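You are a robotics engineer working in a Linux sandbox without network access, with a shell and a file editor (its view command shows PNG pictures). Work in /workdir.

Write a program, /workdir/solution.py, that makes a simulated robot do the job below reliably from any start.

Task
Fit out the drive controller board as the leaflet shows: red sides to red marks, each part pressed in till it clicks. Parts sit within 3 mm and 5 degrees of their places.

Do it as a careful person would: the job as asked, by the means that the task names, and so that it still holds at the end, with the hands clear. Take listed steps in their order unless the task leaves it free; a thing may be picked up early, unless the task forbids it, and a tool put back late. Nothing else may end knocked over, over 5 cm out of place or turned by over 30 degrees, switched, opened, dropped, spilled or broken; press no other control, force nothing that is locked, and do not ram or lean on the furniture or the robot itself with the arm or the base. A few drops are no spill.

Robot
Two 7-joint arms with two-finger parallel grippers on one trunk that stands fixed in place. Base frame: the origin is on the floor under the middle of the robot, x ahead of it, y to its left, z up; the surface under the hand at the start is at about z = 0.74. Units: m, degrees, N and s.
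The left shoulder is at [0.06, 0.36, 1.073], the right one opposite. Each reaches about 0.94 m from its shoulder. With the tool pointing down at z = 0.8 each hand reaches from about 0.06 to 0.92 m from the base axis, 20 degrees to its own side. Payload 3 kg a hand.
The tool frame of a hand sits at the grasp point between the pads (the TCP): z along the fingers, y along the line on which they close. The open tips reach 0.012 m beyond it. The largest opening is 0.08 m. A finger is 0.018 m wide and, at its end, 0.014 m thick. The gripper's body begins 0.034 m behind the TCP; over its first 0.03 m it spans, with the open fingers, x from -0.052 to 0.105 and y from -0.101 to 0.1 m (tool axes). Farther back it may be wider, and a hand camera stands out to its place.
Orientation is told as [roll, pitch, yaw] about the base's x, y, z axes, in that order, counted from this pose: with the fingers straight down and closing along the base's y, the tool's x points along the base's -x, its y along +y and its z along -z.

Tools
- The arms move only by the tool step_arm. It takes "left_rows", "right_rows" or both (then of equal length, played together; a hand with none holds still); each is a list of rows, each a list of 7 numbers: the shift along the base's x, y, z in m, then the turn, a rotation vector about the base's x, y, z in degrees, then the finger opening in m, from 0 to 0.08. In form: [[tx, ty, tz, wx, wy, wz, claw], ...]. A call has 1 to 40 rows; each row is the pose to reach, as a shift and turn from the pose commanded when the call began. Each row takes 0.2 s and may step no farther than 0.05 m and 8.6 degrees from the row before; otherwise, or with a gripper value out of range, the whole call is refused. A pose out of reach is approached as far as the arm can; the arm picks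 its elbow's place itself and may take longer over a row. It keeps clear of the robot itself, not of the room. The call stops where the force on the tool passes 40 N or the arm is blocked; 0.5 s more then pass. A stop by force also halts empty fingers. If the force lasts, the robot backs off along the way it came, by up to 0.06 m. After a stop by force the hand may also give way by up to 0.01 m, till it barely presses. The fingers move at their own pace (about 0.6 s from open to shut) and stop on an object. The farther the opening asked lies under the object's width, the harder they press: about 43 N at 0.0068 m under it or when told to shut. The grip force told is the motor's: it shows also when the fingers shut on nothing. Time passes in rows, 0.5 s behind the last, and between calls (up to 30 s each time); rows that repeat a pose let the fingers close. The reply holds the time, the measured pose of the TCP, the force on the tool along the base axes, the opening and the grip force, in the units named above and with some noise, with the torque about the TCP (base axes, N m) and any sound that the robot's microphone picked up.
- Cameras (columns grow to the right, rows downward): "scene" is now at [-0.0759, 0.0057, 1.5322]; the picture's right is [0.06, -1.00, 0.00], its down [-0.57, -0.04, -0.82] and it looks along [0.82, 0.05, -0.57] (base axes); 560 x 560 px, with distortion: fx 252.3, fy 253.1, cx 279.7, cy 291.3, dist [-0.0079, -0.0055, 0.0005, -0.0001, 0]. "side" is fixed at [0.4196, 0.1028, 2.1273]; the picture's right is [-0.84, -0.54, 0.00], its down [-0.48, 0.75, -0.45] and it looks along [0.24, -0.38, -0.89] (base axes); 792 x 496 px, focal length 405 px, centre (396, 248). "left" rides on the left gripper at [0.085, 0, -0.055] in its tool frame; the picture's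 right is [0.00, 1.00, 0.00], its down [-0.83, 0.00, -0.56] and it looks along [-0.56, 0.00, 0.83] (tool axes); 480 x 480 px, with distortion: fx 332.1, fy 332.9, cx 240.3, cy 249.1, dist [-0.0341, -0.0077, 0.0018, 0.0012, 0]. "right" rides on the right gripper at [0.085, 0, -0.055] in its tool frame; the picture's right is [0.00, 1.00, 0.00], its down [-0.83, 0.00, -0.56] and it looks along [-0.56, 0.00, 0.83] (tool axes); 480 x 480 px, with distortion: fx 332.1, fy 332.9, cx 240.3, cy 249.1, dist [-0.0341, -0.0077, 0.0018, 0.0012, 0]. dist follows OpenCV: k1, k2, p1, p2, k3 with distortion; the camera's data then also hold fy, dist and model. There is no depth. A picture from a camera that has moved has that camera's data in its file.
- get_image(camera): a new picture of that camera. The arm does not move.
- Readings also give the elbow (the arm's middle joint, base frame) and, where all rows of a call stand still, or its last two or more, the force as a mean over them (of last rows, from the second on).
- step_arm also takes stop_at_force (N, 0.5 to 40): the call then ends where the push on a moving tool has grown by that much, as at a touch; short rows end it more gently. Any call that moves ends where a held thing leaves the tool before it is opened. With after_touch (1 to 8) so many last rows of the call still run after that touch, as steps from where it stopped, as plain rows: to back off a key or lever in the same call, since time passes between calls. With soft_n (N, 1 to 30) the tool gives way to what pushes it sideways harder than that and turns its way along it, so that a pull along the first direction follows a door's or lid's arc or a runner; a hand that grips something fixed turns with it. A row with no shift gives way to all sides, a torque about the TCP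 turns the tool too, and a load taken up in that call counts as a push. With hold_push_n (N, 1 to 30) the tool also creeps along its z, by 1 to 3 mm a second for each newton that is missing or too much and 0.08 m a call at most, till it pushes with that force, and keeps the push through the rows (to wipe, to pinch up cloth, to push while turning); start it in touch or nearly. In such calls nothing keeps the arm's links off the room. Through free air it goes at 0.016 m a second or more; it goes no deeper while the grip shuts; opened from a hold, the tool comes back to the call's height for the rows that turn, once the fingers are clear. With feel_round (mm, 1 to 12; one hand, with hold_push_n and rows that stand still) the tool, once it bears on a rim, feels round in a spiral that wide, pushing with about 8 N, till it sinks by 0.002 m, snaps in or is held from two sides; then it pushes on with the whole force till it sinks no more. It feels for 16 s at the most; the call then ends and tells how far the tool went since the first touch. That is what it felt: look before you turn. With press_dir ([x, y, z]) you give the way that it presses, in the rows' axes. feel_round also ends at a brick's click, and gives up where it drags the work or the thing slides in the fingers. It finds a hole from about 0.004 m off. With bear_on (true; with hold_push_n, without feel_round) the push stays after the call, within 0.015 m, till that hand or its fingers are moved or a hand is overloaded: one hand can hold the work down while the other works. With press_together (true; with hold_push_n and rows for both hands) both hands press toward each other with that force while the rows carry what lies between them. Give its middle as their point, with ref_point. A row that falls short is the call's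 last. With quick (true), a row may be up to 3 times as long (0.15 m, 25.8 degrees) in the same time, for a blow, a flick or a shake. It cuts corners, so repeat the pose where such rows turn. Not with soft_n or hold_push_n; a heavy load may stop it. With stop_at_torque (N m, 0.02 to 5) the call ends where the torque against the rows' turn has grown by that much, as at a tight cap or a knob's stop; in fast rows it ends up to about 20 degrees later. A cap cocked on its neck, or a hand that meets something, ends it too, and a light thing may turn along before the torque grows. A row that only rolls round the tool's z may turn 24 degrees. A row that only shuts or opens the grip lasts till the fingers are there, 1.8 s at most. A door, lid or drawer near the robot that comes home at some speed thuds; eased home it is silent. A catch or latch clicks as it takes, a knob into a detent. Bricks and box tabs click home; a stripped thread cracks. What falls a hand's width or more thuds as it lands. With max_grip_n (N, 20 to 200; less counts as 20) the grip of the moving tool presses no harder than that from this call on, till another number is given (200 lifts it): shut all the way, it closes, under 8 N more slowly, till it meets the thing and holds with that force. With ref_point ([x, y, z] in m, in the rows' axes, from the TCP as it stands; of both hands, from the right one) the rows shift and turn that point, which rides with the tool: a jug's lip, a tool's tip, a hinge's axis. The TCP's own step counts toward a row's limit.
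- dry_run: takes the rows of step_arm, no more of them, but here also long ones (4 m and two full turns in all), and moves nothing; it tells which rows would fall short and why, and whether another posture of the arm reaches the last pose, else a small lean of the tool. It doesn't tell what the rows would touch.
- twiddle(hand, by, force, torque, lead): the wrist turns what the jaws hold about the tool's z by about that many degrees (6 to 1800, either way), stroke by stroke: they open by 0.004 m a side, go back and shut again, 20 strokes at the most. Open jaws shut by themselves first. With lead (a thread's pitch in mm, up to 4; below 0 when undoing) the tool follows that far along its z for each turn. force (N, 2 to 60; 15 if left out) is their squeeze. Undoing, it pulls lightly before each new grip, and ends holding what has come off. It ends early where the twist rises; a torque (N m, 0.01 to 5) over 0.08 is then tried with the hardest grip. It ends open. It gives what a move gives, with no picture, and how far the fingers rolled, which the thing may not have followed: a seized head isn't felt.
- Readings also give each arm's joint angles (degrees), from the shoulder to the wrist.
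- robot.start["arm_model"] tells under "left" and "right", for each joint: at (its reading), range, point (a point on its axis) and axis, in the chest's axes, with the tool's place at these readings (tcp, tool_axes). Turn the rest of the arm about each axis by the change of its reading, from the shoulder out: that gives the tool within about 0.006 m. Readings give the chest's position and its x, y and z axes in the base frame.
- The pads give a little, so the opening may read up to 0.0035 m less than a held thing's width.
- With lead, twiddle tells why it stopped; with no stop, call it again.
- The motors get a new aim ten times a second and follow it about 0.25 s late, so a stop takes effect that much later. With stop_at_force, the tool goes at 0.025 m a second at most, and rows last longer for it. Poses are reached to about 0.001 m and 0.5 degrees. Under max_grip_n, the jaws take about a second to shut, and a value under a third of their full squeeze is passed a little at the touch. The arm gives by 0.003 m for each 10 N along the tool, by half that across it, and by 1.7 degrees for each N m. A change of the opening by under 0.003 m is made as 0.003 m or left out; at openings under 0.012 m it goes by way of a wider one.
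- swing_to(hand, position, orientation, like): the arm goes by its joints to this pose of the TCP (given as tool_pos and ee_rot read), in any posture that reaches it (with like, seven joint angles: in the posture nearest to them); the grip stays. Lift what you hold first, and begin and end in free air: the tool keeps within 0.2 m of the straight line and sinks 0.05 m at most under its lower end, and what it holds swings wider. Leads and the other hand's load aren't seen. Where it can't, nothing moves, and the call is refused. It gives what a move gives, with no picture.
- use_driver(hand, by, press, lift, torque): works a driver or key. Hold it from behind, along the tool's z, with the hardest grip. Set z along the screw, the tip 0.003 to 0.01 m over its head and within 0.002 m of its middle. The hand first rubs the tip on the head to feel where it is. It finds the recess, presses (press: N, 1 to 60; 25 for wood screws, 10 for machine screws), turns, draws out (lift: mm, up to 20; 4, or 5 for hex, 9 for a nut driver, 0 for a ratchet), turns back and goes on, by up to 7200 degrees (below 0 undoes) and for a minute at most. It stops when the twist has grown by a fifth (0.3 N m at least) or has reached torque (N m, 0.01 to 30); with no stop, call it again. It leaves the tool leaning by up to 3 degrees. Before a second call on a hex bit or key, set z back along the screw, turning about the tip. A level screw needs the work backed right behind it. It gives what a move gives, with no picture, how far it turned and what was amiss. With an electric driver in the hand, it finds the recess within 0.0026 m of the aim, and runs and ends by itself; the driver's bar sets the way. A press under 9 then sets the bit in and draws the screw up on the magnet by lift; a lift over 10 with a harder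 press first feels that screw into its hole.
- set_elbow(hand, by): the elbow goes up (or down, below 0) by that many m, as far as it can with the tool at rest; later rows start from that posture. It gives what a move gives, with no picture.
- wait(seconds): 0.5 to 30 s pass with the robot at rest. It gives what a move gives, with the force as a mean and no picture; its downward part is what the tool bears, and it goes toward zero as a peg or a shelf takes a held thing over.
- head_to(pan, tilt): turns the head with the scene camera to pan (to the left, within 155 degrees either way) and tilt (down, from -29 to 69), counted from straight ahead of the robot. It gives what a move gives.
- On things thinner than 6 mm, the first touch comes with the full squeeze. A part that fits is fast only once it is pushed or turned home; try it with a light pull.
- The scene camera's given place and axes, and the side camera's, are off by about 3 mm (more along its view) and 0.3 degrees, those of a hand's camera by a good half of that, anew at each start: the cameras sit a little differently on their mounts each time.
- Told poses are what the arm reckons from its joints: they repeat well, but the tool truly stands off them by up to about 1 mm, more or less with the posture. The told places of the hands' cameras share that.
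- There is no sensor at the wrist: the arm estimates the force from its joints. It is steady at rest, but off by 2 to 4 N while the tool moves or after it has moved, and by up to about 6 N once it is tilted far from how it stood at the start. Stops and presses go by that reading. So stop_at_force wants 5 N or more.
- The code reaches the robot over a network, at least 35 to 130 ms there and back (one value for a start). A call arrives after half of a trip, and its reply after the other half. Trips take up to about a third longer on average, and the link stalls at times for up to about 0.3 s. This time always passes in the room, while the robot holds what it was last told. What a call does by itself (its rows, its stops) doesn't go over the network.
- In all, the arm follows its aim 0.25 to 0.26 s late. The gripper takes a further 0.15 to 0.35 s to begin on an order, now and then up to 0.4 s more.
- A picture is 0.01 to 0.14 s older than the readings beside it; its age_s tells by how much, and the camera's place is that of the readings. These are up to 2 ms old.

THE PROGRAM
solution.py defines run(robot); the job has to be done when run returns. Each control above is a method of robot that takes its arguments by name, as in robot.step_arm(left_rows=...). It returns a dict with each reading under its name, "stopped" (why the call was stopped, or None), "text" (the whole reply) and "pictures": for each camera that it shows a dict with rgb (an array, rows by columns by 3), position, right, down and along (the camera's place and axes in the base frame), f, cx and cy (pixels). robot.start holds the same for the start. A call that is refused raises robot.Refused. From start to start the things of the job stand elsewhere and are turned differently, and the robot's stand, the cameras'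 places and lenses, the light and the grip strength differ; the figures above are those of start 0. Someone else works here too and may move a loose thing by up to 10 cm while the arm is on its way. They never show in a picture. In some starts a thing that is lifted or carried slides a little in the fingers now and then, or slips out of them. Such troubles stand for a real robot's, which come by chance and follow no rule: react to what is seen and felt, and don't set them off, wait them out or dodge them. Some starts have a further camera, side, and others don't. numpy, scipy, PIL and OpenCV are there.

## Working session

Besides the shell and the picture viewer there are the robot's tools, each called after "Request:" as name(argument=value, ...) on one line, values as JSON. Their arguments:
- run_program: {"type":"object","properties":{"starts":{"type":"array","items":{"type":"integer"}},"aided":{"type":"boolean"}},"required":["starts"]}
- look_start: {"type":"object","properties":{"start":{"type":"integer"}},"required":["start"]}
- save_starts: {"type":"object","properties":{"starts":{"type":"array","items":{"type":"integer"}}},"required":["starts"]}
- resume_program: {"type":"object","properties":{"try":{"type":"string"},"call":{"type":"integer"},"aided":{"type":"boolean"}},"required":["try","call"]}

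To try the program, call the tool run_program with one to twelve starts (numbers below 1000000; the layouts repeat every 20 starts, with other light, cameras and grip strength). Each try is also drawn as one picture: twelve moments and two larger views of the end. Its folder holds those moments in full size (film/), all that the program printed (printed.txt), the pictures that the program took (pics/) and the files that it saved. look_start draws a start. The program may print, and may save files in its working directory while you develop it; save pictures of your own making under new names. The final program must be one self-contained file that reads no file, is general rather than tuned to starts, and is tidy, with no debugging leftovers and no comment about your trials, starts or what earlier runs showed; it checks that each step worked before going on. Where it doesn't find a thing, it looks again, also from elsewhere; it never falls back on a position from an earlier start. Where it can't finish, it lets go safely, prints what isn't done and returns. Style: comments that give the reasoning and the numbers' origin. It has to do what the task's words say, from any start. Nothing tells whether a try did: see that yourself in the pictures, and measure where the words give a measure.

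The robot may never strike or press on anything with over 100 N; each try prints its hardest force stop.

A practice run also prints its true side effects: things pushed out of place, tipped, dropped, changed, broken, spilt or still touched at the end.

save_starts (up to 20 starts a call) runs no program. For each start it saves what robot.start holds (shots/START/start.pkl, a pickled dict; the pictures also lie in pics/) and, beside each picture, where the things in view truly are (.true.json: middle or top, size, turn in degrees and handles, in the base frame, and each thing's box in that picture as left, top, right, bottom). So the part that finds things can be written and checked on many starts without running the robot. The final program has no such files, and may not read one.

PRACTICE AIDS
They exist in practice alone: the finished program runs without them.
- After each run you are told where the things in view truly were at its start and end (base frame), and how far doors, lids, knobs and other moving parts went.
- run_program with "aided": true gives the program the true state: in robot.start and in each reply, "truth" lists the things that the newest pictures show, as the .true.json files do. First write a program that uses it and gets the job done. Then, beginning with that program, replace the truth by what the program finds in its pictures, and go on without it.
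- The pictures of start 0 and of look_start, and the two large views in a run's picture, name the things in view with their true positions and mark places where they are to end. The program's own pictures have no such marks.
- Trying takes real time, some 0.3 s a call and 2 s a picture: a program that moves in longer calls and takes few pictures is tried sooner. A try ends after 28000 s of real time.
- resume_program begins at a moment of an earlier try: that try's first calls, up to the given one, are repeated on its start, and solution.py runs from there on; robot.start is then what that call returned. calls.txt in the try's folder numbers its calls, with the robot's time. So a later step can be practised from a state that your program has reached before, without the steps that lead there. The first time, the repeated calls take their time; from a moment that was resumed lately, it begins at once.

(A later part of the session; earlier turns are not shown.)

```bash
cd /workdir; cat src/c_arm.py; cat src/c_plan.py
```

```text
# ------------------------------------------------------------------ the arms

TOOL_DOWN = np.diag([-1., 1, -1, 1])
TIP = 12.        # the fingertips lie this far beyond the TCP
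WRIST = 207.     # and the wrist this far behind it (arm model)
REACH = 793.     # of the wrist from the shoulder; the arm is straight at about 806
TWIST = 130.     # how far the hand turns outward from the arm's line before its last joint is near its end
SLANT = .17


class Setback(Exception):
    """Something went otherwise than planned; the step starts again with a look."""


def hand_pose(position, yaw=0.):
    return frame((0, 0, yaw), position) @ TOOL_DOWN


def raised(pose, by):
    return shifted(z=by) @ pose


def at_height(pose, z):
    return raised(pose, z - pose[2, 3])


def lean_of(hand):
    return tilt_of(hand @ TOOL_DOWN)


class Arm:
    """One arm with its gripper and camera. It keeps track of the commanded pose, as rows count from it."""

    def __init__(self, robot, side):
        self.robot, self.side, self.reply = robot, side, robot.start
        self.aim, self.opening = self.tool, min(self.gap, 80)
        self.outward = 1 if side == 'left' else -1
        self.shoulder = np.array([60., 360. * self.outward, 1073.])
        self.mount = None                    # the camera's pose in the tool frame
        self.part, self.held = None, None    # the kind of part in the fingers, and its pose in the tool frame
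        self.clicked = False

    def read(self, name):
        return np.array(self.reply[f'{self.side}_{name}'], float)

    @property
    def tool(self):
        turn = Rotation.from_euler('xyz', self.read('ee_rot'), degrees=True).as_rotvec(degrees=True)
        return frame(turn, self.read('tool_pos') * 1000) @ TOOL_DOWN

    @property
    def gap(self):
        return float(self.read('finger_gap')) * 1000

    @property
    def load(self):
        return float(self.read('contact_force')[2])

    def reaches(self, poses):
        wrist = poses[..., :3, 3] - WRIST * poses[..., :3, 2] - self.shoulder
        yaw = yaw_of(poses @ TOOL_DOWN)
        twist = self.outward * (yaw - np.degrees(np.arctan2(wrist[..., 1], wrist[..., 0])))
        return (norm(wrist, axis=-1) <= REACH) & (twist < TWIST) & (np.abs(yaw) < 170)

    def hanging(self, pose):
        """How far the fingers or the part in them reach under the TCP."""
        if not self.part:
            return TIP
        return max(TIP, pose[2, 3] - apply(pose @ self.held, self.part.shape.corners)[:, 2].min())

    def look(self):
        picture = self.robot.get_image(camera=self.side)['pictures'][self.side]
        if self.mount is None:
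            told = shifted(*np.array(picture['position']) * 1000)
            axes = np.array([picture['right'], picture['down'], picture['along']]).T
            told[:3, :3] = Rotation.from_matrix(axes).as_matrix()
            self.mount = inv(self.tool) @ told
        return View(picture, self.tool, self.mount, self.gap)

    def path(self, goals, step, turn=7.):
        """Poses in steps from the commanded one through the goals.

        Turns are counted from the hanging hand, so that the wrist never goes the long way round.
        """
        ends = [np.r_[turn_of(pose @ TOOL_DOWN), pose[:3, 3]] for pose in (self.aim, *goals)]
        poses = []
        for a, b in zip(ends, ends[1:]):
            count = int(np.ceil(max(norm(b[:3] - a[:3]) / turn, norm(b[3:] - a[3:]) / step, 1)))
            poses += [frame(row[:3], row[3:]) @ TOOL_DOWN for row in np.linspace(a, b, count + 1)[1:]]
        return poses

    def rows(self, poses):
        rows = [[*(pose[:3, 3] - self.aim[:3, 3]) / 1000, *turn_of(pose @ inv(self.aim)), self.opening / 1000]
                for pose in poses]
        return {f'{self.side}_rows': np.array(rows).tolist()}

    def manages(self, *goals):
        """Whether the robot itself expects to get through these poses."""
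        try:
            return 'short' not in self.robot.dry_run(**self.rows(self.path(goals, 150, 20)))['text']
        except self.robot.Refused:
            return False

    def move(self, *goals, opening=None, step=40., rest=1, pressing=False, **options):
        """Goes through these poses and tells whether it got there."""
        if opening is not None:
            self.opening, self.part = float(np.clip(opening, 0, 80)), None
        path = self.path(goals, step)
        path += path[-1:] * rest
        for first in range(0, len(path), 24):  # 24 rows of 7 degrees stay under half a turn
            poses, gap = path[first:first + 24], self.gap
            self.reply = self.robot.step_arm(**self.rows(poses), **options)
            self.clicked |= any(sound in self.reply['text'] for sound in ('snap', 'click'))
            # A stop, or a pose out of reach, leaves the command where the hand is.
            short = self.reply['stopped'] or not pressing and norm((self.tool - poses[-1])[:3, 3]) > 2.5
            self.aim = self.tool if short else poses[-1]
            if self.part and (self.gap < gap - 2.5 or 'left the tool' in self.reply['text']):
                self.part = None
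                raise Setback('it slipped out of the fingers')
            if short:
                return False
        return True

    def grip(self, opening):
        """Moves only the fingers, and gives them time to get there."""
        self.move(self.aim, opening=opening, rest=3, pressing=True)

    def land(self, goal, point, within):
        """Comes down to a pose so that a point of the tool frame is within so many mm of its place.

        Every approach ends about 0.3 mm off at random, and friction swallows small corrections.
        So the approach is repeated, less the mean error so far, till one of them ends well.
        """
        spot, bias = apply(goal, point), np.zeros(6)
        for count in range(1, 11):
            aim = shifted(*-bias[3:]) @ turned(goal, -bias[:3], spot)
            if not self.move(raised(aim, 8), aim, step=4):
                break
            error = np.r_[turn_of(self.tool @ inv(goal)), apply(self.tool, point) - spot]
            if norm(error[3:5]) < within * (1 + count / 12) and norm(error[:3]) < .7:
                break
            bias += error / (count + .4)

    def push(self, line, by):
        """Lowers the command along the upright through the pose line.

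        Held back by the work, the arm springs: 2 N for each mm that the command runs ahead. It also
        tries to straighten, which would shove the board, so the command slants toward the shoulder.
        """
        z = self.aim[2, 3] - by
        ahead = self.tool[2, 3] - z if self.load > 4 else 0
        inward = unit((self.shoulder - line[:3, 3])[:2])
        self.move(shifted(*inward * SLANT * max(ahead, 0)) @ at_height(line, z), step=1.5, rest=2, pressing=True)

    def relax(self):
        """Takes the push off without lifting."""
        self.move(self.tool, step=4, pressing=True)


# ------------------------------------------------------------------ gripping a part that lies anyhow

BARE_SPOT = (92, -58, 0)               # where the board has nothing but print
OPEN_SIDE = np.array([.9, -.436, 0])   # from there a leaning hand hangs over the board's edge and bare mat
LEANS = range(0, 21, 4)


def grip_pose(kind, lean=0.):
    """The usual grip: the tool's pose in the part's frame. The hand may lean back, for more reach."""
    lowest = 9 * np.sin(np.radians(lean))  # a leaning fingertip dips by half its width
    pads = TIP - 5                          # the middle of the pads' hold, beyond the TCP
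    return shifted(kind.grip_x, 0, kind.tips + 5 + lowest) @ frame((lean, 0, 0)) @ hand_pose((0, 0, pads), 90)


def skin(spacing, *boxes):
    """Points over the surfaces of boxes, each given by its ranges in x, y and z."""
    points = []
    for ranges in np.array(boxes, float):
        grid = lattice(*(np.linspace(low, high, int((high - low) / spacing) + 2) for low, high in ranges))
        points.append(grid[(grid[..., None] == ranges).any((1, 2))])
    return np.vstack(points)


# In the tool frame: a fingertip with its pad at y = 0, its shank, and the hand's body, cable box, camera
# and wrist. The task gives the outer measures; the others are from the other hand's pictures.
FINGERTIP = skin(4, ((-9, 9), (0, 14), (0, TIP)))
FINGER = np.vstack([FINGERTIP, skin(9, ((-11, 11), (5, 21), (-34, -5)))])
HAND = skin(13, ((-24, 24), (-101, 101), (-46, -34)), ((-52, -40), (-30, 30), (-52, -40)),
            ((74, 86), (-24, 24), (-53, -41)), ((93, 105), (-24, 24), (-72, -60)), ((-55, 55), (-55, 55), (-87, -75)))


def finger_points(hands, openings, finger=FINGER):
    one = finger + np.multiply.outer(openings / 2, (0, 1, 0))[..., None, :]
    return apply(hands, np.concatenate([one, one * (1, -1, 1)], -2))


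def headroom(relief, hands, openings, floor=MAT):
    """How far hands at these poses could sink before they meet something."""
    return np.minimum(relief.over(finger_points(hands, openings), 1, floor).min(-1),
                      relief.over(apply(hands, HAND), 7, floor).min(-1) - 2)


class Grips:
    """All ways to hold a kind of part: tool poses in its frame, with their widths and a cost for a poor hold.

    Costs are counted in moves: 1 is as bad as having to set the part down and take it once more.
    """

    def __init__(self, kind):
        shape = kind.shape
        self.centre = np.average((shape.low + shape.high) / 2, 0, (shape.high - shape.low).prod(1))
        corners = np.vstack([lattice(*zip(low, high)) for low, high in zip(shape.low, shape.high)])
        self.hull = corners[ConvexHull(corners).vertices]
        tables, ups = [(np.array([grip_pose(kind, lean) for lean in LEANS]), [kind.width] * len(LEANS), [0] * len(LEANS))], []
        for line, u, v in (np.roll(np.eye(3), -axis, 0) for axis in range(3)):
            # How far the part stands out toward either finger, over a plane through its centre.
            grid = plane_grid((-25, -25), (25, 25), 0, .7).reshape(-1, 3) @ (u, v, line)
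            out = np.array([500 - 500 * shape.cast(np.eye(4), self.centre + eye, grid - eye)[0]
                            for eye in (500 * line, -500 * line)])
            solid = np.isfinite(out).all(0)
            for angle in np.radians(range(0, 360, 5)):
                ups.append(np.cos(angle) * u + np.sin(angle) * v)
                tables.append(self.holds(line, ups[-1], np.float32(grid[solid]), out[:, None, solid]))
        self.poses, self.widths, self.costs = map(np.concatenate, zip(*tables))
        self.usual = np.arange(len(self.poses)) < len(LEANS)
        # Let go with each of these ways up, give or take 4 degrees, it topples into a resting pose.
        self.ups = np.array(ups)
        rests = self.settled(unit(self.ups[:, None] + np.random.default_rng(0).normal(0, .07, (12, 3))))
        tilts, falls = angle_of(rests[..., 2]), angle_of((rests * self.ups[:, None]).sum(2))
        self.rest_tilts = np.median(tilts, 1)
        self.rest_costs = tilts.mean(1) / 60 + (falls.mean(1) / 45) ** 2

    def holds(self, line, ahead, grid, out):
        """The grips that close along line with the fingers pointing ahead, at various depths and offsets."""
        across = np.cross(line, ahead)
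        deep, aside = np.float32(lattice(np.arange(-9, 13, 1.5), range(-9, 10, 3))).T[..., None]
        inside = np.minimum(deep - grid @ np.float32(ahead), 9 - np.abs(grid @ np.float32(across) - aside))
        faces = np.where(inside > -1, out, -99).max(2)
        # The pads give by about 0.7 mm, and hold fully only what is 3 mm inside their rim.
        touch = np.clip(inside / 3, 0, 1) * (out > faces[..., None] - .7) * .7 ** 2
        area = touch.sum(2) + .001
        middles = touch @ grid / area[..., None]
        costs = 5 / area.min(0) + .02 * norm(middles.mean(0), axis=1) + .1 * norm(middles[0] - middles[1], axis=1)
        poses = frame(shift=self.centre + np.outer(faces[0] - faces[1], line) / 2 + (deep - TIP) * ahead + aside * across)
        poses[:, :3, :3] = np.c_[across, line, ahead]
        keep = (costs < 1.5) & (faces.sum(0) > 3.5)
        return (np.vstack([poses[keep], poses[keep] @ frame((0, 0, 180))]),
                np.tile(faces.sum(0)[keep], 2), np.tile(costs[keep], 2))

    def settled(self, ups):
        """Rolls the part over its lowest corner, a degree or so at a time, the way its weight pulls."""
        arms = self.centre - self.hull
        for _ in range(200):
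            arm = arms[(ups @ arms.T).argmax(-1)]
            ups = unit(ups - unit(arm - ups * (arm * ups).sum(-1, keepdims=True)) / 45)
        return ups


grips_of = cache(Grips)


@dataclass
class Move:
    cost: float
    arm: Arm
    part: np.ndarray      # where the part is
    grip: np.ndarray      # the tool's pose in the part's frame, once it is gripped
    width: float
    opening: float
    take: np.ndarray      # the tool's pose to grip it
    leave: np.ndarray     # and to let it go
    final: bool           # in its socket rather than on the bare spot


class Planner:
    """Weighs the ways to take a stray part and either start it in its socket or lay it down better.

    One move turns it by about a quarter at most, as the hand can lean only so far either way.
    """

    def __init__(self, step, pose, relief, views, failed):
        self.step, self.kind, self.relief, self.grips = step, step[0], relief, grips_of(step[0])
        self.evidence = [Evidence(view, [*relief.things, (self.kind.shape, pose)]) for view in views]
        self.pose, self.failed = pose, failed
        # The hand's poses over the bare spot, by yaw and lean; its camera keeps it from leaning far that way.
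        self.releases = np.array([[frame((0, 0, yaw), apply(relief.board, BARE_SPOT)) @ frame((0, lean, 0)) @ TOOL_DOWN
                                   for lean in range(-45, 61, 5)] for yaw in range(-165, 166, 15)])

    def takes(self, part, ease):
        """The grips that are free: their numbers, the hand's poses, its openings and the costs.

        The line of closing may be brought up to ease degrees nearer the level; the pads then square the part.
        """
        grips, relief = self.grips, self.relief
        lines = grips.poses[:, :3, 1] @ part[:3, :3].T
        eased = np.clip(90 - angle_of(lines[:, 2]), -ease, ease)
        hands = turned(part, unit(np.cross(UP, lines)) * eased[:, None], apply(part, grips.centre)) @ grips.poses
        openings = grips.widths + 6 + .3 * np.abs(eased)
        i = np.flatnonzero((lean_of(hands) < 63) & (np.abs(hands[:, 2, 1]) < .5) & (np.abs(eased) >= ease / 3))
        # The fingers go no lower than the part, since what it lies on may be unknown.
        lowest = apply(part, grips.hull)[:, 2].min()
        floor = min(MAT, lowest - relief.board[2, 3])
        i = i[finger_points(hands[i], openings[i], FINGERTIP)[..., 2].min(-1) > lowest + .3]
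        i = i[headroom(relief, hands[i], openings[i], floor) > .2]
        hands, openings = hands[i], openings[i]
        tips = finger_points(hands, openings, FINGERTIP)
        tight = relief.over(tips, 3, floor).min(-1) < 0
        # Foam and loose parts aren't in the relief. A point is in one where two views show no known thing behind it.
        known = np.array([seen.read(seen.known, tips, np.nan) for seen in self.evidence])
        crowded = (((known < 0).sum(0) > 1) & ~(known > 0).any(0)).mean(-1)
        on_board = lowest > relief.board[2, 3] - 3
        costs = (grips.costs[i] + np.abs(eased[i]) * grips.widths[i] / 600 + .6 * tight + 4 * crowded
                 + (lean_of(hands) / (90 if on_board else 35)) ** 2 + (hands[:, 2, 1] / .35) ** 2)
        for hand in self.failed:
            costs += 1.5 * np.exp(-norm((hands - hand)[:, :3, 3], axis=1) / 8 - norm((hands - hand)[:, :3, 2], axis=1))
        return i, hands, openings, costs

    def insertions(self, arm, i):
        """The hand's poses at the socket for these grips, and their costs."""
        grips = self.grips
        hands = home_pose(self.relief.board, self.step) @ grips.poses[i]
        free = headroom(self.relief, hands, grips.widths[i] + 5) > 0
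        # A leaning hand pushes less straight. So what can stand is first stood up, for the usual grip.
        costs = np.where(free, (lean_of(hands) / 50) ** 2 + (2 if grips.rest_tilts.min() < 45 else 0), np.inf)
        costs[grips.usual[i] & (tilt_of(self.pose) < 6)] = 0
        return raised(hands, self.kind.depth), np.where(arm.reaches(hands), costs, np.inf)

    def layings(self, arm, i):
        """The hand's best poses over the bare spot for these grips, and the cost of what is then left to do."""
        grips, releases, board = self.grips, self.releases, self.relief.board[:3, :3]
        held = inv(grips.poses[i])
        ups = releases[0, :, 2, :3]
        heights = -(apply(held, grips.hull) @ ups.T).min(1)
        rest = (np.float32(ups @ held[:, :3, :3]) @ np.float32(grips.ups.T)).argmax(2)
        widths, width_of = np.unique(np.ceil(grips.widths[i] / 3) * 3, return_inverse=True)
        least = np.array([.3 - headroom(self.relief, releases, width + 5) for width in widths])[width_of]

        def along(axis, direction):
            return np.einsum('nj,ylj->nyl', held[:, :3, axis], board @ direction @ releases[..., :3, :3])

        # Upright it should face the way of its socket; else lie so that a hand on the open side can roll it.
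        tilts = grips.rest_tilts[rest][:, None]
        facing = along(0, (1, 0, 0)) if self.kind.period == 360 else np.abs(along(0, (1, 0, 0)))
        awry = np.where(tilts < 45, np.maximum(1.2 - 2 * facing, .1 - .1 * facing),
                        4 - 4 * np.where(tilts < 135, along(2, OPEN_SIDE), np.abs(along(1, OPEN_SIDE))))
        costs = 1 + grips.rest_costs[rest][:, None] + np.minimum(awry, 1) + (lean_of(releases) / 90) ** 2
        costs[(heights[:, None] < least) | ~arm.reaches(raised(releases, 15))] = np.inf
        yaw, lean = np.unravel_index(costs.reshape(len(i), -1).argmin(1), releases.shape[:2])
        each = np.arange(len(i))
        return frame(shift=np.outer(heights[each, lean], UP)) @ releases[yaw, lean], costs[each, yaw, lean]

    def moves(self, arms):
        """The best moves, best first and no two of them much alike."""
        moves = []
        for spin, ease in product((0,) if self.kind.period == 360 else (0, 180), (0, 15)):
            part = self.pose @ frame((0, 0, spin))
            takes = self.takes(part, ease)
            for arm in arms:
                i, hands, openings, costs = (each[arm.reaches(takes[1])] for each in takes)
                for final, ending in ((True, self.insertions), (False, self.layings)) if len(i) else ():
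                    leaves, rest = ending(arm, i)
                    moves += [Move(costs[k] + rest[k], arm, part, self.grips.poses[i[k]], self.grips.widths[i[k]],
                                   openings[k], hands[k], leaves[k], final) for k in np.flatnonzero(np.isfinite(rest))]
        offered = []
        for move in sorted(moves, key=lambda move: move.cost):
            if all(move.arm is not other.arm or move.final != other.final
                   or norm((move.take - other.take)[:3, :3]) > .15 for other in offered):
                offered.append(move)
                yield move
```

```bash
cd /workdir; cat src/d_job.py; cat src/z_dev.py; cat mk.sh
```

```text
# ------------------------------------------------------------------ the job

BENCH0 = 745.     # the task gives the bench's height as about 0.74 m


class Fitter:
    def __init__(self, robot):
        self.arms = [Arm(robot, side) for side in ('right', 'left')]
        self.active = None
        self.board = None
        self.done = []
        self.spots = []  # (view, point, likeness by kind) of things seen beside the board
        self.stations = [(side * 215, ahead, 0) for ahead in (50, -60) for side in (1, -1)]

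    # ---- moving about

    def level(self, height):
        return (BENCH0 + 20 if self.board is None else self.board[2, 3]) + height

    def clearance(self):
        """Height over the board that just clears all that stands on it or on the mat."""
        tops = [kind.rim - kind.depth + kind.shape.bounds[1, 2] for kind, *_ in self.done]
        return max([KNOB.rim, *tops]) + 6

    def use(self, arm):
        """Only one hand works over the mat at a time; the other waits at its own side."""
        if arm is not self.active:
            for other in self.arms:
                if other is not arm:
                    self.park(other)
            self.active = arm

    def park(self, arm):
        self.travel(arm, hand_pose((500, 360 * arm.outward, self.level(200))))

    def travel(self, arm, goal, hanging=TIP, **options):
        """Rises clear of everything, goes across and comes down; hanging is what is under the TCP."""
        z = max(self.level(self.clearance() + hanging), min(arm.aim[2, 3], goal[2, 3]))
        way = [at_height(pose, z) for pose in (arm.aim, goal) if pose[2, 3] < z - 1]
        return arm.move(*way, goal, **options)

    def look_at(self, arm, point, height, yaw=0.):
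        """A picture with this point near its middle, taken with the TCP so far over the board."""
        self.use(arm)
        back = .75 * (height + 55) - 85
        goal = frame((0, 0, yaw), (*point[:2], self.level(height))) @ hand_pose((-back, 0, 0))
        out = goal[:2, 3] - arm.shoulder
        goal[:2, 3] = arm.shoulder + out * min(1, REACH / norm(out))
        self.travel(arm, goal, opening=80)
        return arm.look()

    # ---- the board and the cameras

    def fitted(self):
        return [(step[0].shape, seat_pose(self.board, step, -step[0].depth)) for step in self.done]

    def find_board(self, arm=None):
        for x, y, height in ((680, -40, 230), (680, -240, 230), (680, 200, 230), (480, 0, 260)):
            looker = arm or self.arms[y > 0]
            view = self.look_at(looker, (x, y), height)
            z = self.level(0)
            score, pose = match(view, BOARD, [frame((0, 0, yaw), (x, y, z)) for yaw in range(0, 360, 8)], 190, 3.5)
            score, pose = match(view, BOARD, [pose @ frame((0, 0, yaw)) for yaw in range(-6, 7, 2)], 12, 2)
            others = [(step[0].shape, seat_pose(pose, step, -step[0].depth)) for step in self.done]
            pose, support = fit(BOARD, [view], pose, (1, 1, 5, 10, 10, 10), reach=6, others=others)
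            if support > .6:
                self.board = pose
                return
        raise Setback('the board is not to be seen')

    def feel_board(self, arm):
        """Touches the bare board with shut fingers and returns the point touched."""
        spot = apply(self.board, BARE_SPOT)
        self.travel(arm, hand_pose(spot + (0, 0, TIP + 12)), opening=0)
        arm.move(hand_pose(spot + (0, 0, TIP - 10)), step=4, stop_at_force=6)
        if not arm.reply['stopped']:
            raise Setback('the board was not felt')
        arm.push(arm.aim, 2)
        touched = apply(arm.tool, (0, 0, TIP))
        arm.move(raised(arm.tool, 30))
        return touched

    def calibrate(self, arm):
        """Finds where the camera really sits on the hand, as its told place is some mm off.

        The board has to come out the same from all sides, and at the height where it is felt.
        """
        views, poses = [], []
        for yaw in (0, -80, 80):
            view = self.look_at(arm, self.board[:3, 3], 115, yaw)
            pose = match(view, BOARD, [self.board], 14, 1.5)[1]
            pose, support = fit(BOARD, [view], pose, (1, 1, 5, 10, 10, 10), reach=8)
            if support < .6 or norm(pose[:2, 3] - self.board[:2, 3]) > 14:
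                raise Setback('the board has moved')
            views.append(view)
            poses.append(pose)
        touched = self.feel_board(arm)
        marks = np.array([(x, y, 0.) for x in (-60, 60) for y in (-50, 50)])

        def misfit(x):
            change, board = frame(x[:3], x[3:6]), poses[0] @ frame(x[6:9], x[9:])
            seen = [apply(view.camera @ change @ inv(view.camera) @ pose, marks) for view, pose in zip(views, poses)]
            return np.r_[(np.array(seen) - apply(board, marks)).ravel() / .4,
                         apply(inv(board), touched)[2] / .1, x[:6] / (.3, .3, .3, 3, 3, 4)]

        solution = least_squares(misfit, np.zeros(12))
        if np.abs(solution.fun).max() > 3:
            raise Setback('the pictures of the board disagree')
        arm.mount = arm.mount @ frame(solution.x[:3], solution.x[3:6])
        self.board = poses[0] @ frame(solution.x[6:9], solution.x[9:])

    # ---- finding the parts

    def survey(self, point):
        """Takes a picture about this point and notes where something small stands out off the board."""
        view = self.look_at(self.arms[int(point[1] > 0)], point, 130)
        points = plane_grid(view.eye[:2] - (20, 220), view.eye[:2] + (340, 220), self.level(MAT + 12), 1.5)
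        seen = cv2.GaussianBlur(view.sample(view.project(points)), (0, 0), 1)
        around = cv2.medianBlur(np.clip(seen / 1.5 + 128, 0, 255).astype(np.uint8), 37)
        strange = cv2.GaussianBlur(norm(seen - (around - 128.) * 1.5, axis=2), (0, 0), 3)
        strange[~view.shows(points) | self.over_board(points)] = 0
        self.spots = [entry for entry in self.spots if not view.shows(entry[1][None])[0]]
        for _ in range(30):
            if strange.max() > 12:
                spot = points[np.unravel_index(strange.argmax(), strange.shape)]
                strange[norm(points - spot, axis=2) < 22] = 0
                self.spots.append((view, spot, {}))

    def over_board(self, points):
        return (np.abs(apply(inv(self.board), points))[..., :2] < (125, 83)).all(-1)

    def recognise(self, kind, view, spot):
        """How much what stands at this spot looks like such a part: (correlation, pose)."""
        place = (*spot[:2], self.level(MAT + kind.raised))
        poses = [frame((0, 0, yaw), place) for yaw in np.arange(0, kind.period, 20)]
        score, pose = match(view, kind.shape, poses, 22, 1.4, pad=kind.pad)
        if score > .55:
            poses = [pose @ frame((0, 0, yaw)) for yaw in (-10, -5, 0, 5, 10)]
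            score, pose = match(view, kind.shape, poses, 4, 1, pad=kind.pad)
        return 0 if self.over_board(pose[:3, 3]) else score, pose

    def sightings(self, kind):
        """Yields places where such a part was seen, looking about further as they run out."""
        for _ in range(len(self.stations) + 1):
            while True:
                for view, spot, likeness in self.spots:
                    if kind not in likeness:
                        likeness[kind] = self.recognise(kind, view, spot)
                score, pose = max((entry[2][kind] for entry in self.spots), key=lambda e: e[0], default=(0, None))
                if score < .75:
                    break
                self.spots = [entry for entry in self.spots if norm((entry[2][kind][1] - pose)[:2, 3]) > 6]
                yield pose
            self.stations.append(self.stations.pop(0))
            self.survey(apply(self.board, self.stations[-1]))

    # ---- picking up

    def plan_grip(self, step, pose):
        """The arm, and the grip with the least lean, that reach both the part and its socket."""
        kind = step[0]
        for lean in range(0, 21, 4):
            for arm in sorted(self.arms, key=lambda arm: norm(arm.shoulder - pose[:2, 3])):
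                grip = grip_pose(kind, lean)
                if arm.reaches(pose @ grip) and arm.reaches(seat_pose(self.board, step) @ grip):
                    return arm, grip
        raise Setback('it is out of reach')

    def pick(self, step):
        """Picks up a part for this step; returns the arm and the part's pose in its tool frame."""
        kind = step[0]
        for pose in self.sightings(kind):
            off = yaw_of(pose) - yaw_of(self.board)
            pose = pose @ frame((0, 0, wrap(off, kind.period) - off))
            arm, grip = self.plan_grip(step, pose)
            self.use(arm)
            self.travel(arm, raised(pose @ grip, 55), opening=max(kind.width + 24, 50))
            above = arm.look()
            turns = (0,) if kind.period < 10 else range(-8, 9, 4)
            score, pose = match(above, kind.shape, [pose @ frame((0, 0, yaw)) for yaw in turns], 14, .7, pad=kind.pad)
            pads = [(kind.pad, pose)] if kind.pad else []
            sigma = (2 if kind.pad else .2, .2, 5 if kind.period > 10 else .01, 3, 3, .4)
            prior = pose
            pose, support = fit(kind.shape, [above], prior, sigma, others=pads)
            if score > .65 and support > .45:
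                break
        else:
            raise Setback('it is not to be seen')
        goal = frame((0, 0, yaw_of(pose)), pose[:3, 3]) @ grip
        arm.move(raised(goal, 26), opening=kind.width + 8, rest=2)
        if not arm.move(goal, step=5, stop_at_force=10):
            raise Setback('the fingers met something')
        beside = arm.look()
        pose, support = fit(kind.shape, [above, beside], prior, sigma, start=pose, reach=3, others=pads)
        arm.grip(0)
        if not kind.width - 3 < arm.gap < kind.width + 2.5:
            arm.grip(kind.width + 8)
            raise Setback('the grip missed')
        # The pads square the part and draw it to their middle; only its lean and place along them remain.
        tool = inv(pose) @ arm.tool
        square = frame((turn_of(tool @ inv(grip_pose(kind)))[0], 0, 0), (kind.grip_x, *tool[1:3, 3]))
        arm.move(raised(arm.aim, 14), step=7, rest=0)
        return arm, inv(square @ hand_pose((0, 0, 0), 90))

    # ---- setting in

    def check_hold(self, arm, kind):
        if arm.gap < kind.width - 3:
            raise Setback('it slipped out')

    def measure(self, arm, step, held):
        """Measures the board and the held part in one picture; returns the part's pose in the tool frame."""
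        kind = step[0]
        view = arm.look()
        others = [*self.fitted(), (kind.shape, view.tool @ held)]
        start = match(view, BOARD, [self.board], 6, 1.2)[1]
        board, support = fit(BOARD, [view], self.board, (.15, .15, 1, 3, 3, .6), start, 5, others)
        if support < .5:
            raise Setback('the board has moved')
        self.board = board
        held, support = fit(kind.shape, [view], held, (1, .5, .5, .5, .5, .25), others=[(BOARD, board)],
                            ground='board', in_hand=True)
        return held

    def insert(self, arm, step, held):
        """Starts the part in its socket and pushes as far as the grip allows; tells whether it clicked."""
        kind = step[0]
        hanging = -(seat_pose(self.board, step) - seat_pose(self.board, step) @ inv(held))[2, 3]
        self.travel(arm, seat_pose(self.board, step, self.clearance() - kind.rim) @ inv(held), hanging, rest=0)
        self.check_hold(arm, kind)
        for nudge in ((0, 0), (0, 0), (0, .7), (0, -.7), (.7, 0), (-.7, 0)):
            arm.move(seat_pose(self.board, step, 5) @ inv(held), step=5, stop_at_force=8)
            self.check_hold(arm, kind)
            held = self.measure(arm, step, held)
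            arm.land(seat_pose(self.board, step, 1.5) @ shifted(*nudge) @ inv(held), held[:3, 3], .25)
            self.check_hold(arm, kind)
            line, idle = arm.aim, arm.load

            def depth():
                return -(inv(seat_pose(self.board, step)) @ arm.tool @ held)[2, 3]

            clicked = arm.push(line, 7.5)
            while not clicked and arm.load - idle < (12 if depth() < kind.lead / 2 else 30) \
                    and depth() < min(kind.room - .8, kind.depth + 1.5) and not arm.reply['stopped']:
                clicked = arm.push(line, 4)
            entered = clicked or depth() > kind.lead + 1
            arm.relax()
            if entered:
                break
        else:
            raise Setback('it does not go in')
        arm.grip(kind.width + 3.5)
        arm.move(raised(arm.aim, kind.shape.bounds[1, 2] - kind.tips + 8), step=8, rest=0)
        return clicked, grip_lean(held)

    def press(self, arm, step, lean):
        """Presses a started part home with the shut fingertips; tells whether it clicked."""
        kind = step[0]
        x, top = kind.press_at
        home = seat_pose(self.board, step, -kind.depth) @ shifted(x, 0, top) @ frame((lean, 0, 0)) @ hand_pose((0, 0, TIP), 90)
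        arm.move(raised(home, kind.depth + 8), step=8)
        arm.grip(0)
        arm.land(raised(home, kind.depth + 1), (0, 0, TIP), .6)
        line, idle, clicked = arm.aim, arm.load, False
        while not clicked and arm.load - idle < 34 and not arm.reply['stopped'] and arm.tool[2, 3] > home[2, 3] - 3:
            clicked = arm.push(line, 4)
        arm.move(raised(home, 20), step=8, rest=0)
        return clicked

    def inspect(self, arm, step):
        """How the part stands against its seat: its pose in the frame of that seat, or None."""
        kind = step[0]
        view = self.look_at(arm, seat_pose(self.board, step)[:3, 3], 70)
        seat = seat_pose(self.board, step, -kind.depth)
        self.board = fit(BOARD, [view], self.board, (.15, .15, 1, 3, 3, .6), reach=5,
                         others=[*self.fitted(), (kind.shape, seat)])[0]
        seat = seat_pose(self.board, step, -kind.depth)
        pose, support = fit(kind.shape, [view], seat, (1, 2, 2, 1, 1, .1), reach=5, others=[(BOARD, self.board)], ground='board')
        return inv(seat) @ pose if support > .4 else None

    def do(self, step):
        arm, held = self.pick(step)
        clicked, lean = self.insert(arm, step, held)
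        if not clicked:
            clicked = self.press(arm, step, lean)
        self.inspect(arm, step)
        if not clicked:
            print('NO CLICK')
        self.done.append(step)


def grip_lean(held):
    return turn_of(inv(held) @ inv(hand_pose((0, 0, 0), 90)))[0]


def run(robot):
    fitter = Fitter(robot)
    fitter.find_board()
    for arm in fitter.arms[::-1]:
        fitter.calibrate(arm)
    for step in STEPS:
        for attempt in range(2):
            try:
                fitter.do(step)
                break
            except Setback as setback:
                print(step[1], 'SETBACK', setback)
                arm = fitter.active
                arm.look()
                where = arm.tool[:3, 3]
                arm.move(raised(arm.aim, 40))
                if arm.gap > 2 and arm.opening == 0:
                    fitter.travel(arm, hand_pose((620, 250 * arm.outward, fitter.level(12))))
                    arm.grip(80)
                for yaw in (0, -70, 70):
                    fitter.look_at(arm, where, 95, yaw)
                if 'slipped' in str(setback):
                    break
    for arm in fitter.arms:
        fitter.park(arm)


# ================= DEV TAIL =================
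import pickle as _pk, time as _time, sys as _sys, traceback as _tb
np.set_printoptions(suppress=True,linewidth=250,precision=2)
_V=[]; _F=[]; _out=open('trace.txt','w'); _ctx={'step':'','calls':0}
def _t(*a): print(*a,file=_out); _out.flush()
def _vec(T): return np.r_[turn_of(T),T[:3,3]]
_NAMES={id(s[0].shape):s[0].name for s in STEPS}; _NAMES[id(BOARD)]='BOARD'
def _caller(n=2):
    f=_sys._getframe(n); o=[]
    while f and len(o)<2:
        if not f.f_code.co_name.startswith(('_','<')): o.append(f.f_code.co_name)
        f=f.f_back
    return '<'.join(o)
class _R:
    def __init__(s,r): s._r=r; s.start=r.start; s.Refused=r.Refused
    def __getattr__(s,n):
        f=getattr(s._r,n)
        def g(**k):
            _ctx['calls']+=1; r=f(**k); _ctx['last']=r; return r
        return g
_look=Arm.look
def _look2(s):
    v=_look(s); r=_ctx['last']; p=r['pictures'][s.side]; v.n=len(_V)
    _V.append(dict(pic={k:(cv2.imencode('.png',x)[1] if k=='rgb' else x) for k,x in p.items()},tool=v.tool,mount=s.mount,gap=s.gap,hand=s.side,step=_ctx['step'],tag=_caller(),truth=r.get('truth'),call=_ctx['calls']))
    _t('  #%d look %d'%(_ctx['calls'],v.n),_caller()); return v
Arm.look=_look2
_move=Arm.move
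def _move2(s,*g,**k):
    ok=_move(s,*g,**k); r=s.reply
    ex=[x for x in r['text'].split('\n') if not x.startswith(('time_s','left_','right_','left joints','right joints','chest','head ','stops so far'))]
    _t('  #%d t%.0f %s %s pos'%(_ctx['calls'],r['time_s'],s.side[0],_caller()),s.tool[:3,3],'d',s.tool[:3,3]-g[-1][:3,3],r[s.side+'_ee_rot'],'F',r[s.side+'_contact_force'],'gap %.1f'%s.gap,'' if ok else 'NOT THERE',ex or '')

    return ok
Arm.move=_move2
_fit=fit
def fit(shape,views,prior,sigma,*a,**k):
    pose,su=_fit(shape,views,prior,sigma,*a,**k); n=_NAMES.get(id(shape),'?')
    _F.append(dict(name=n,views=[v.n for v in views],prior=prior,pose=pose,support=su,in_hand=k.get('in_hand',False),tag=_caller(),step=_ctx['step']))
    _t('  FIT',n,_caller(),[v.n for v in views],'d',_vec(inv(prior)@pose),'sup %.2f'%su,'at',pose[:3,3]); return pose,su
_match=match
def match(view,shape,*a,**k):
    r=_match(view,shape,*a,**k)
    if 'recognise' not in _caller(): _t('  MATCH',_NAMES.get(id(shape),'?'),_caller(),'%.2f'%r[0],_vec(r[1]))
    return r
_survey=Fitter.survey
def _survey2(s,*a,**k):
    t=_time.time(); _survey(s,*a,**k); _t('  SURVEY %.0fs'%(_time.time()-t),len(s.spots))
Fitter.survey=_survey2
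_sight=Fitter.sightings
def _sight2(s,kind):
    for p in _sight(s,kind):
        _t('  SIGHT',kind.name,_vec(p)); yield p
Fitter.sightings=_sight2
_do=Fitter.do
_STATES={}
def _do2(s,step):
    _ctx['step']=step[1]; _t('=====',step[1],'#%d'%_ctx['calls'])
    _STATES[_ctx['calls']]=dict(board=s.board,done=[STEPS.index(x) for x in s.done],mounts=[a.mount for a in s.arms],aims=[a.aim for a in s.arms])
    return _do(s,step)
Fitter.do=_do2
_run=run
def run(robot):
    t=_time.time()
    try: _run(_R(robot))
    except Exception: _tb.print_exc(file=_sys.stdout)
    _pk.dump(dict(views=_V,fits=_F,states=_STATES),open('log.pkl','wb')); print('real %.0f s'%(_time.time()-t))
#!/bin/sh
# mk.sh [final | dev/exp.py]
cd /workdir; cat src/[a-y]_*.py > solution.py
[ "$1" = final ] || cat src/z_dev.py $1 >> solution.py
python -m py_compile solution.py
```

```bash
cd /workdir; cat dev/new.py; echo ------; cat dev/plan.py; echo ------; cat dev/exp_drop.py; echo -----; cat dev/loc.py; echo ----; cat dev/drops.py; ls runs; ls runs/011* | head -30
```

```text
# loader for logs of runs >= 007
import sys,pickle,time; sys.path.insert(0,'/workdir/dev')
import numpy as np
np.set_printoptions(suppress=True,linewidth=200,precision=2)
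exec(''.join(open('/workdir/src/'+f).read() for f in sorted(__import__('os').listdir('/workdir/src')) if f[0]!='z' and f.endswith('.py')))
from view import sheet
def log(run):
    L=pickle.load(open(f'/workdir/runs/{run}/log.pkl','rb')); V=[]
    for i,d in enumerate(L['views']):
        p=dict(d['pic']); p['rgb']=cv2.imdecode(p['rgb'],1)
        v=View(p,d['tool'],d['mount'],d['gap']); v.rgb=p['rgb']; v.n=i
        for k in ('tag','hand','truth','step','call','gap'): setattr(v,k,d[k])
        V.append(v)
    return V,L['fits'],L['states']
def vec(T): return np.r_[turn_of(T),T[:3,3]]
def crop(view,point,n=66,scale=3,marks=()):
    c=view.project(np.array(point,float)); M=np.array([[scale,0,(n-c[0])*scale],[0,scale,(n-c[1])*scale]])
    im=cv2.warpAffine(view.rgb,M,(2*n*scale,2*n*scale),flags=cv2.INTER_CUBIC)
    for px,col in marks:
        for q in px@M[:,:2].T+M[:,2]: cv2.circle(im,(int(round(q[0])),int(round(q[1]))),0,col,-1)
    return im[::-1,::-1].copy()
def over(view,shape,pose,others=(),ground='mat',scale=3,n=66):
    P=visible_edges(view,shape,pose,others,ground)[0]
    return crop(view,apply(pose,shape.middle),n,scale,[(view.project(apply(pose,P)),(255,255,0))])
KINDS={k.name:k for k,*_ in STEPS}
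------
exec(open('/workdir/dev/loc.py').read())
R79=pickle.load(open('/workdir/dev/loc79.pkl','rb'))
class FR: start=pickle.load(open('/workdir/shots/0/start.pkl','rb'))
ARMS=[Arm(FR,s) for s in ('right','left')]
def desc(m):
    end=m.leave@inv(m.grip); ax='xyz'[np.abs(m.grip[:3,1]).argmax()]
    return '%.1f %s %s w%.0f L%.0f%s'%(m.cost,m.arm.side[0],ax,m.width,lean_of(m.take),' SOCK L%.0f'%lean_of(m.leave) if m.final else ' L%.0f>t%.0f'%(lean_of(m.leave),tilt_of(end)))
def chain(i):
    d=D[i]; rel=setup(d); pose=R79[i][0][1]; out=[]; views=d['views']; g=grips_of(d['step'][0]); t0=time.time(); t=tilt_of(pose)
    for n in range(7):
        P=Planner(d['step'],pose,rel,views,[]) 
        if n: P.evidence=[type('E',(),{'known':0,'read':lambda s,a,p,h:np.ones(p.shape[:-1])})()]
        m=next(P.moves(ARMS),None)
        if m is None: out.append('NONE'); break
        out.append(desc(m))
        if m.final: break
        pose=m.leave@inv(m.grip); up=pose[2,:3]; rest=g.settled(unit(up+np.random.normal(0,.02,3))[None])[0]
        rest=g.ups[(g.ups@rest).argmax()]
        pose=turned(pose,Rotation.align_vectors(UP,pose[:3,:3]@rest)[0].as_rotvec(degrees=True),pose[:3,3])
        pose=raised(pose,rel.board[2,3]-apply(pose,g.hull)[:,2].min()); views=views[:1]
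    return '%d %s t%.0f (%.0fs): '%(i,d['step'][1],t,(time.time()-t0)/len(out))+' | '.join(out)
def chains(idx):
    import multiprocessing as mp
    cv2.setNumThreads(1)
    with mp.get_context('fork').Pool(2) as p:
        for l in p.imap(chain,sorted(idx,key=lambda i:D[i]['step'][0].name),3): print(l,flush=True)
------
_STARTS={0: [0.498, 0.177, 1.002, 0.538, -0.232, 1.01], 1: [0.627, 0.215, 1.042, 0.527, -0.292, 1.064], 2: [0.672, 0.16, 1.085, 0.557, -0.262, 1.052], 3: [0.535, 0.17, 0.997, 0.62, -0.284, 1.074], 4: [0.615, 0.158, 1.017, 0.477, -0.289, 1.059], 5: [0.526, 0.211, 1.073, 0.458, -0.264, 1.098], 6: [0.477, 0.199, 1.007, 0.614, -0.246, 1.074], 7: [0.561, 0.177, 1.043, 0.57, -0.277, 1.03], 8: [0.602, 0.168, 1.008, 0.54, -0.345, 1.069], 9: [0.603, 0.164, 1.042, 0.539, -0.296, 1.063], 10: [0.62, 0.228, 1.061, 0.611, -0.293, 1.065], 11: [0.513, 0.142, 1.101, 0.443, -0.271, 1.095], 12: [0.569, 0.243, 1.041, 0.343, -0.67, 1.002], 13: [0.496, 0.144, 1.086, 0.61, -0.274, 1.0], 14: [0.631, 0.273, 1.078, 0.46, -0.241, 1.078], 15: [0.515, 0.154, 1.079, 0.553, -0.351, 1.069], 16: [0.658, 0.216, 1.023, 0.503, -0.259, 1.01], 17: [0.62, 0.161, 1.018, 0.572, -0.27, 1.037], 18: [0.637, 0.234, 1.083, 0.562, -0.372, 1.064], 19: [0.529, 0.219, 1.075, 0.549, -0.234, 1.01]}
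def _which(robot):
    p=np.r_[robot.start['left_tool_pos'],robot.start['right_tool_pos']]
    return min(_STARTS,key=lambda i:norm(p-_STARTS[i]))
_normal=_run
def _insert_feel(self,arm,step,held):
    kind=step[0]
    hanging = -(seat_pose(self.board, step) - seat_pose(self.board, step) @ inv(held))[2, 3]
    self.travel(arm, seat_pose(self.board, step, self.clearance() - kind.rim) @ inv(held), hanging, rest=0)
    self.check_hold(arm, kind)
    arm.move(seat_pose(self.board, step, 4) @ inv(held), step=5, stop_at_force=8)
    self.check_hold(arm, kind)
    held = self.measure(arm, step, held)
    a=_rng.uniform(0,6.28); off=_rng.choice([0,.6,1.,1.])*np.array([np.cos(a),np.sin(a)])
    arm.land(seat_pose(self.board, step, 1) @ shifted(*off)@ inv(held), held[:3, 3], 9)
    self.check_hold(arm, kind)
    rel=lambda: _vec(inv(seat_pose(self.board, step)) @ arm.tool @ held)
    before=rel(); t=arm.reply['time_s']
    arm.move(arm.aim,rest=1,pressing=True,hold_push_n=14 if kind.room<10 else 28,feel_round=2,press_dir=[0,0,-1])
    clicked='snap' in arm.reply['text']
    _t('  !FEEL',before[3:],'->',rel(),'%.0fs'%(arm.reply['time_s']-t),clicked,arm.reply['stopped'],arm.read('contact_force'))
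    self.check_hold(arm, kind)
    arm.relax()
    if rel()[5]>-2.2: 
        return _insert0(self,arm,step,held)
    arm.grip(kind.width + 3.5)
    arm.move(raised(arm.aim, kind.shape.bounds[1, 2] - kind.tips + 8), step=8, rest=0)
    return clicked, grip_lean(held)
_insert0=Fitter.insert
def _run(robot):
    global _rng
    n=_which(robot); _rng=np.random.default_rng(n); print('start',n)
    if n in (11,14): Fitter.insert=_insert_feel
    K={5:0,9:0,12:5,13:5,15:9,17:12}
    if n not in K: return _normal(robot)
    f=Fitter(robot); f.find_board()
    for arm in f.arms[::-1]: f.calibrate(arm)
    for i,step in enumerate(STEPS):
        try:
            if i<K[n]: f.do(step); continue
            _ctx['step']=step[1]; _t('=====',step[1],'#%d'%_ctx['calls'])
            _STATES[_ctx['calls']]=dict(board=f.board,done=[STEPS.index(x) for x in f.done],mounts=[a.mount for a in f.arms])
            arm,held=f.pick(step); kind=step[0]
            top=seat_pose(f.board,step,f.clearance()-kind.rim)@inv(held)
            a=at_height(arm.aim,top[2,3]); u=_rng.uniform(.15,1.2)
            if u<1:
                mid=top.copy(); mid[:3,3]=a[:3,3]+u*(top[:3,3]-a[:3,3]); 
                back=a[:3,3]-top[:3,3]; back*=min(1,45/norm(back)/u,) *u
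                pre=shifted(*back)@mid
                arm.move(a,pre,rest=0)
                end=shifted(*-back*.5)@mid
                arm.move(pre,mid,end,opening=kind.width+10,step=30,rest=2)
            else:
                arm.move(a,top); arm.move(seat_pose(f.board,step,_rng.uniform(3,12))@shifted(*_rng.normal(0,.5,2))@inv(held),step=5,stop_at_force=8); mid=arm.aim
                arm.grip(kind.width+5)
            _t('  !DROP u %.2f'%u,mid[:3,3])
            arm.move(raised(arm.aim,30))
            for yaw in (0,-70,70): f.look_at(arm,mid[:3,3],95,yaw)
        except Setback as e:
            print(step[1],'SETBACK',e); arm=f.active; w=arm.tool[:3,3]; arm.move(raised(arm.aim,40))
            if arm.gap>2 and arm.opening==0:
                f.travel(arm, hand_pose((620, 250 * arm.outward, f.level(12)))); arm.grip(80)
            for yaw in (0,-70,70): f.look_at(arm,w,95,yaw)
    for arm in f.arms: f.park(arm)
-----
import sys
_N=__name__; __name__='x'
exec(open('/workdir/dev/drops.py').read())
try: D=pickle.load(open('/tmp/drops.pkl','rb')); D=None
except Exception: pass
D=list(drops()); __name__=_N
def setup(d):
    st=d['state']; b=st['board']; fitted=[(STEPS[i][0].shape,seat_pose(b,STEPS[i],-STEPS[i][0].depth)) for i in st['done']]
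    b2,su=fit(BOARD,d['views'],b,(.15,.15,1,3,3,.6),reach=5,others=fitted)
    if su>.5: b=b2
    fitted=[(STEPS[i][0].shape,seat_pose(b,STEPS[i],-STEPS[i][0].depth)) for i in st['done']]
    return Relief(b,fitted)
def one(i):
    d=D[i]; k=d['step'][0]; t0=time.time(); b=setup(d)
    R=Search(k,d['views'],b,np.random.default_rng(0)).run(d['at'],110)
    return R,None,b,(time.time()-t0,)
def show(i,R,T):
    d=D[i]; k=d['step'][0]; out=[]
    for sc,p in R[:2]:
        m=apply(p,k.shape.middle); tilt=tilt_of(p)
        t=min(d['truth'],key=lambda t:norm(np.array(t['centre'])*1000-m),default=None); e=norm(np.array(t['centre'])*1000-m) if t else 99
        out.append('%.2f %s'%(sc,('ok%d/%d'%(tilt,t['tilt']) if e<2.5 and abs(tilt-t['tilt'])<8 else 'BAD%.0f,%d/%d'%(e,tilt,t['tilt'])) if e<15 else '?%d'%tilt))
    print(i,d['step'][1],' | '.join(out),flush=True)
def job(i):
    R,ev,b,T=one(i); return i,R,T
def many(idx):
    import multiprocessing as mp; out={}
    cv2.setNumThreads(1)
    idx=sorted(idx,key=lambda i:D[i]['step'][0].name)
    with mp.get_context('fork').Pool(2) as p:
        for i,R,T in p.imap(job,idx,2): out[i]=R; show(i,R,T)
    pickle.dump(out,open('/tmp/loc.pkl','wb')); return out
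def panel(i,R,k=0,at=None,n=50,scale=2.5):
    d=D[i]; kind=d['step'][0]; ims=[]
    for v in d['views']:
        p=R[k][1]; P=visible_edges(v,kind.shape,p,(),'purple')[0]
        ims.append(crop(v,apply(p,kind.shape.middle) if at is None else at,n,3,[(v.project(apply(p,P)),(255,255,0))] if len(P) else []))
    return ims
----
exec(open('/workdir/dev/new.py').read())
import re,os
def drops(runs=('010_start5','010_start9','010_start12','010_start13','010_start15','010_start17')):
    for run in runs:
        V,F,S=log(run); s=None
        for l in open(f'/workdir/runs/{run}/trace.txt'):
            if l.startswith('====='): s,c=l[6:].split(' #'); c=int(c)
            if '!DROP' in l:
                at=np.array([float(x) for x in l.split('[')[1].split(']')[0].split()])
                vs=[v for v in V if v.step==s and v.tag.startswith('look_at') and 'survey' not in v.tag and 'inspect' not in v.tag][-3:]
                step=[x for x in STEPS if x[1]==s][0]; key=step[0].name.split()
                T={}
                for v in vs:
                    for t in v.truth:
                        if all(w in t['name'] for w in key) and 'centre' in t and 'foam' not in t['name']: T[tuple(t['centre'])]=t
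                yield dict(run=run,step=step,at=at,views=vs,state=S[c],truth=list(T.values()))
if __name__=='__main__':
    D=list(drops())
    for i,d in enumerate(D):
        print(i,d['run'][9:],d['step'][1],d['at'][:2].round(),[(list(np.round(np.array(t['centre'])*1000).astype(int).tolist()),t['tilt']) for t in sorted(d['truth'],key=lambda t:norm(np.array(t['centre'][:2])*1000-d['at'][:2]))[:1]])
002_start1
003_start0
004_start16
005_start16
006_start0
006_start12
006_start13
006_start15
006_start5
006_start9
007_start16
008_start1
008_start2
008_start3
008_start4
009_start0
010_start10
010_start11
010_start12
010_start13
010_start14
010_start15
010_start17
010_start5
010_start6
010_start7
010_start8
010_start9
011_start0
calls.txt
dry.pkl
film
film.png
log.pkl
pics
printed.txt
solution.py
trace.txt
```

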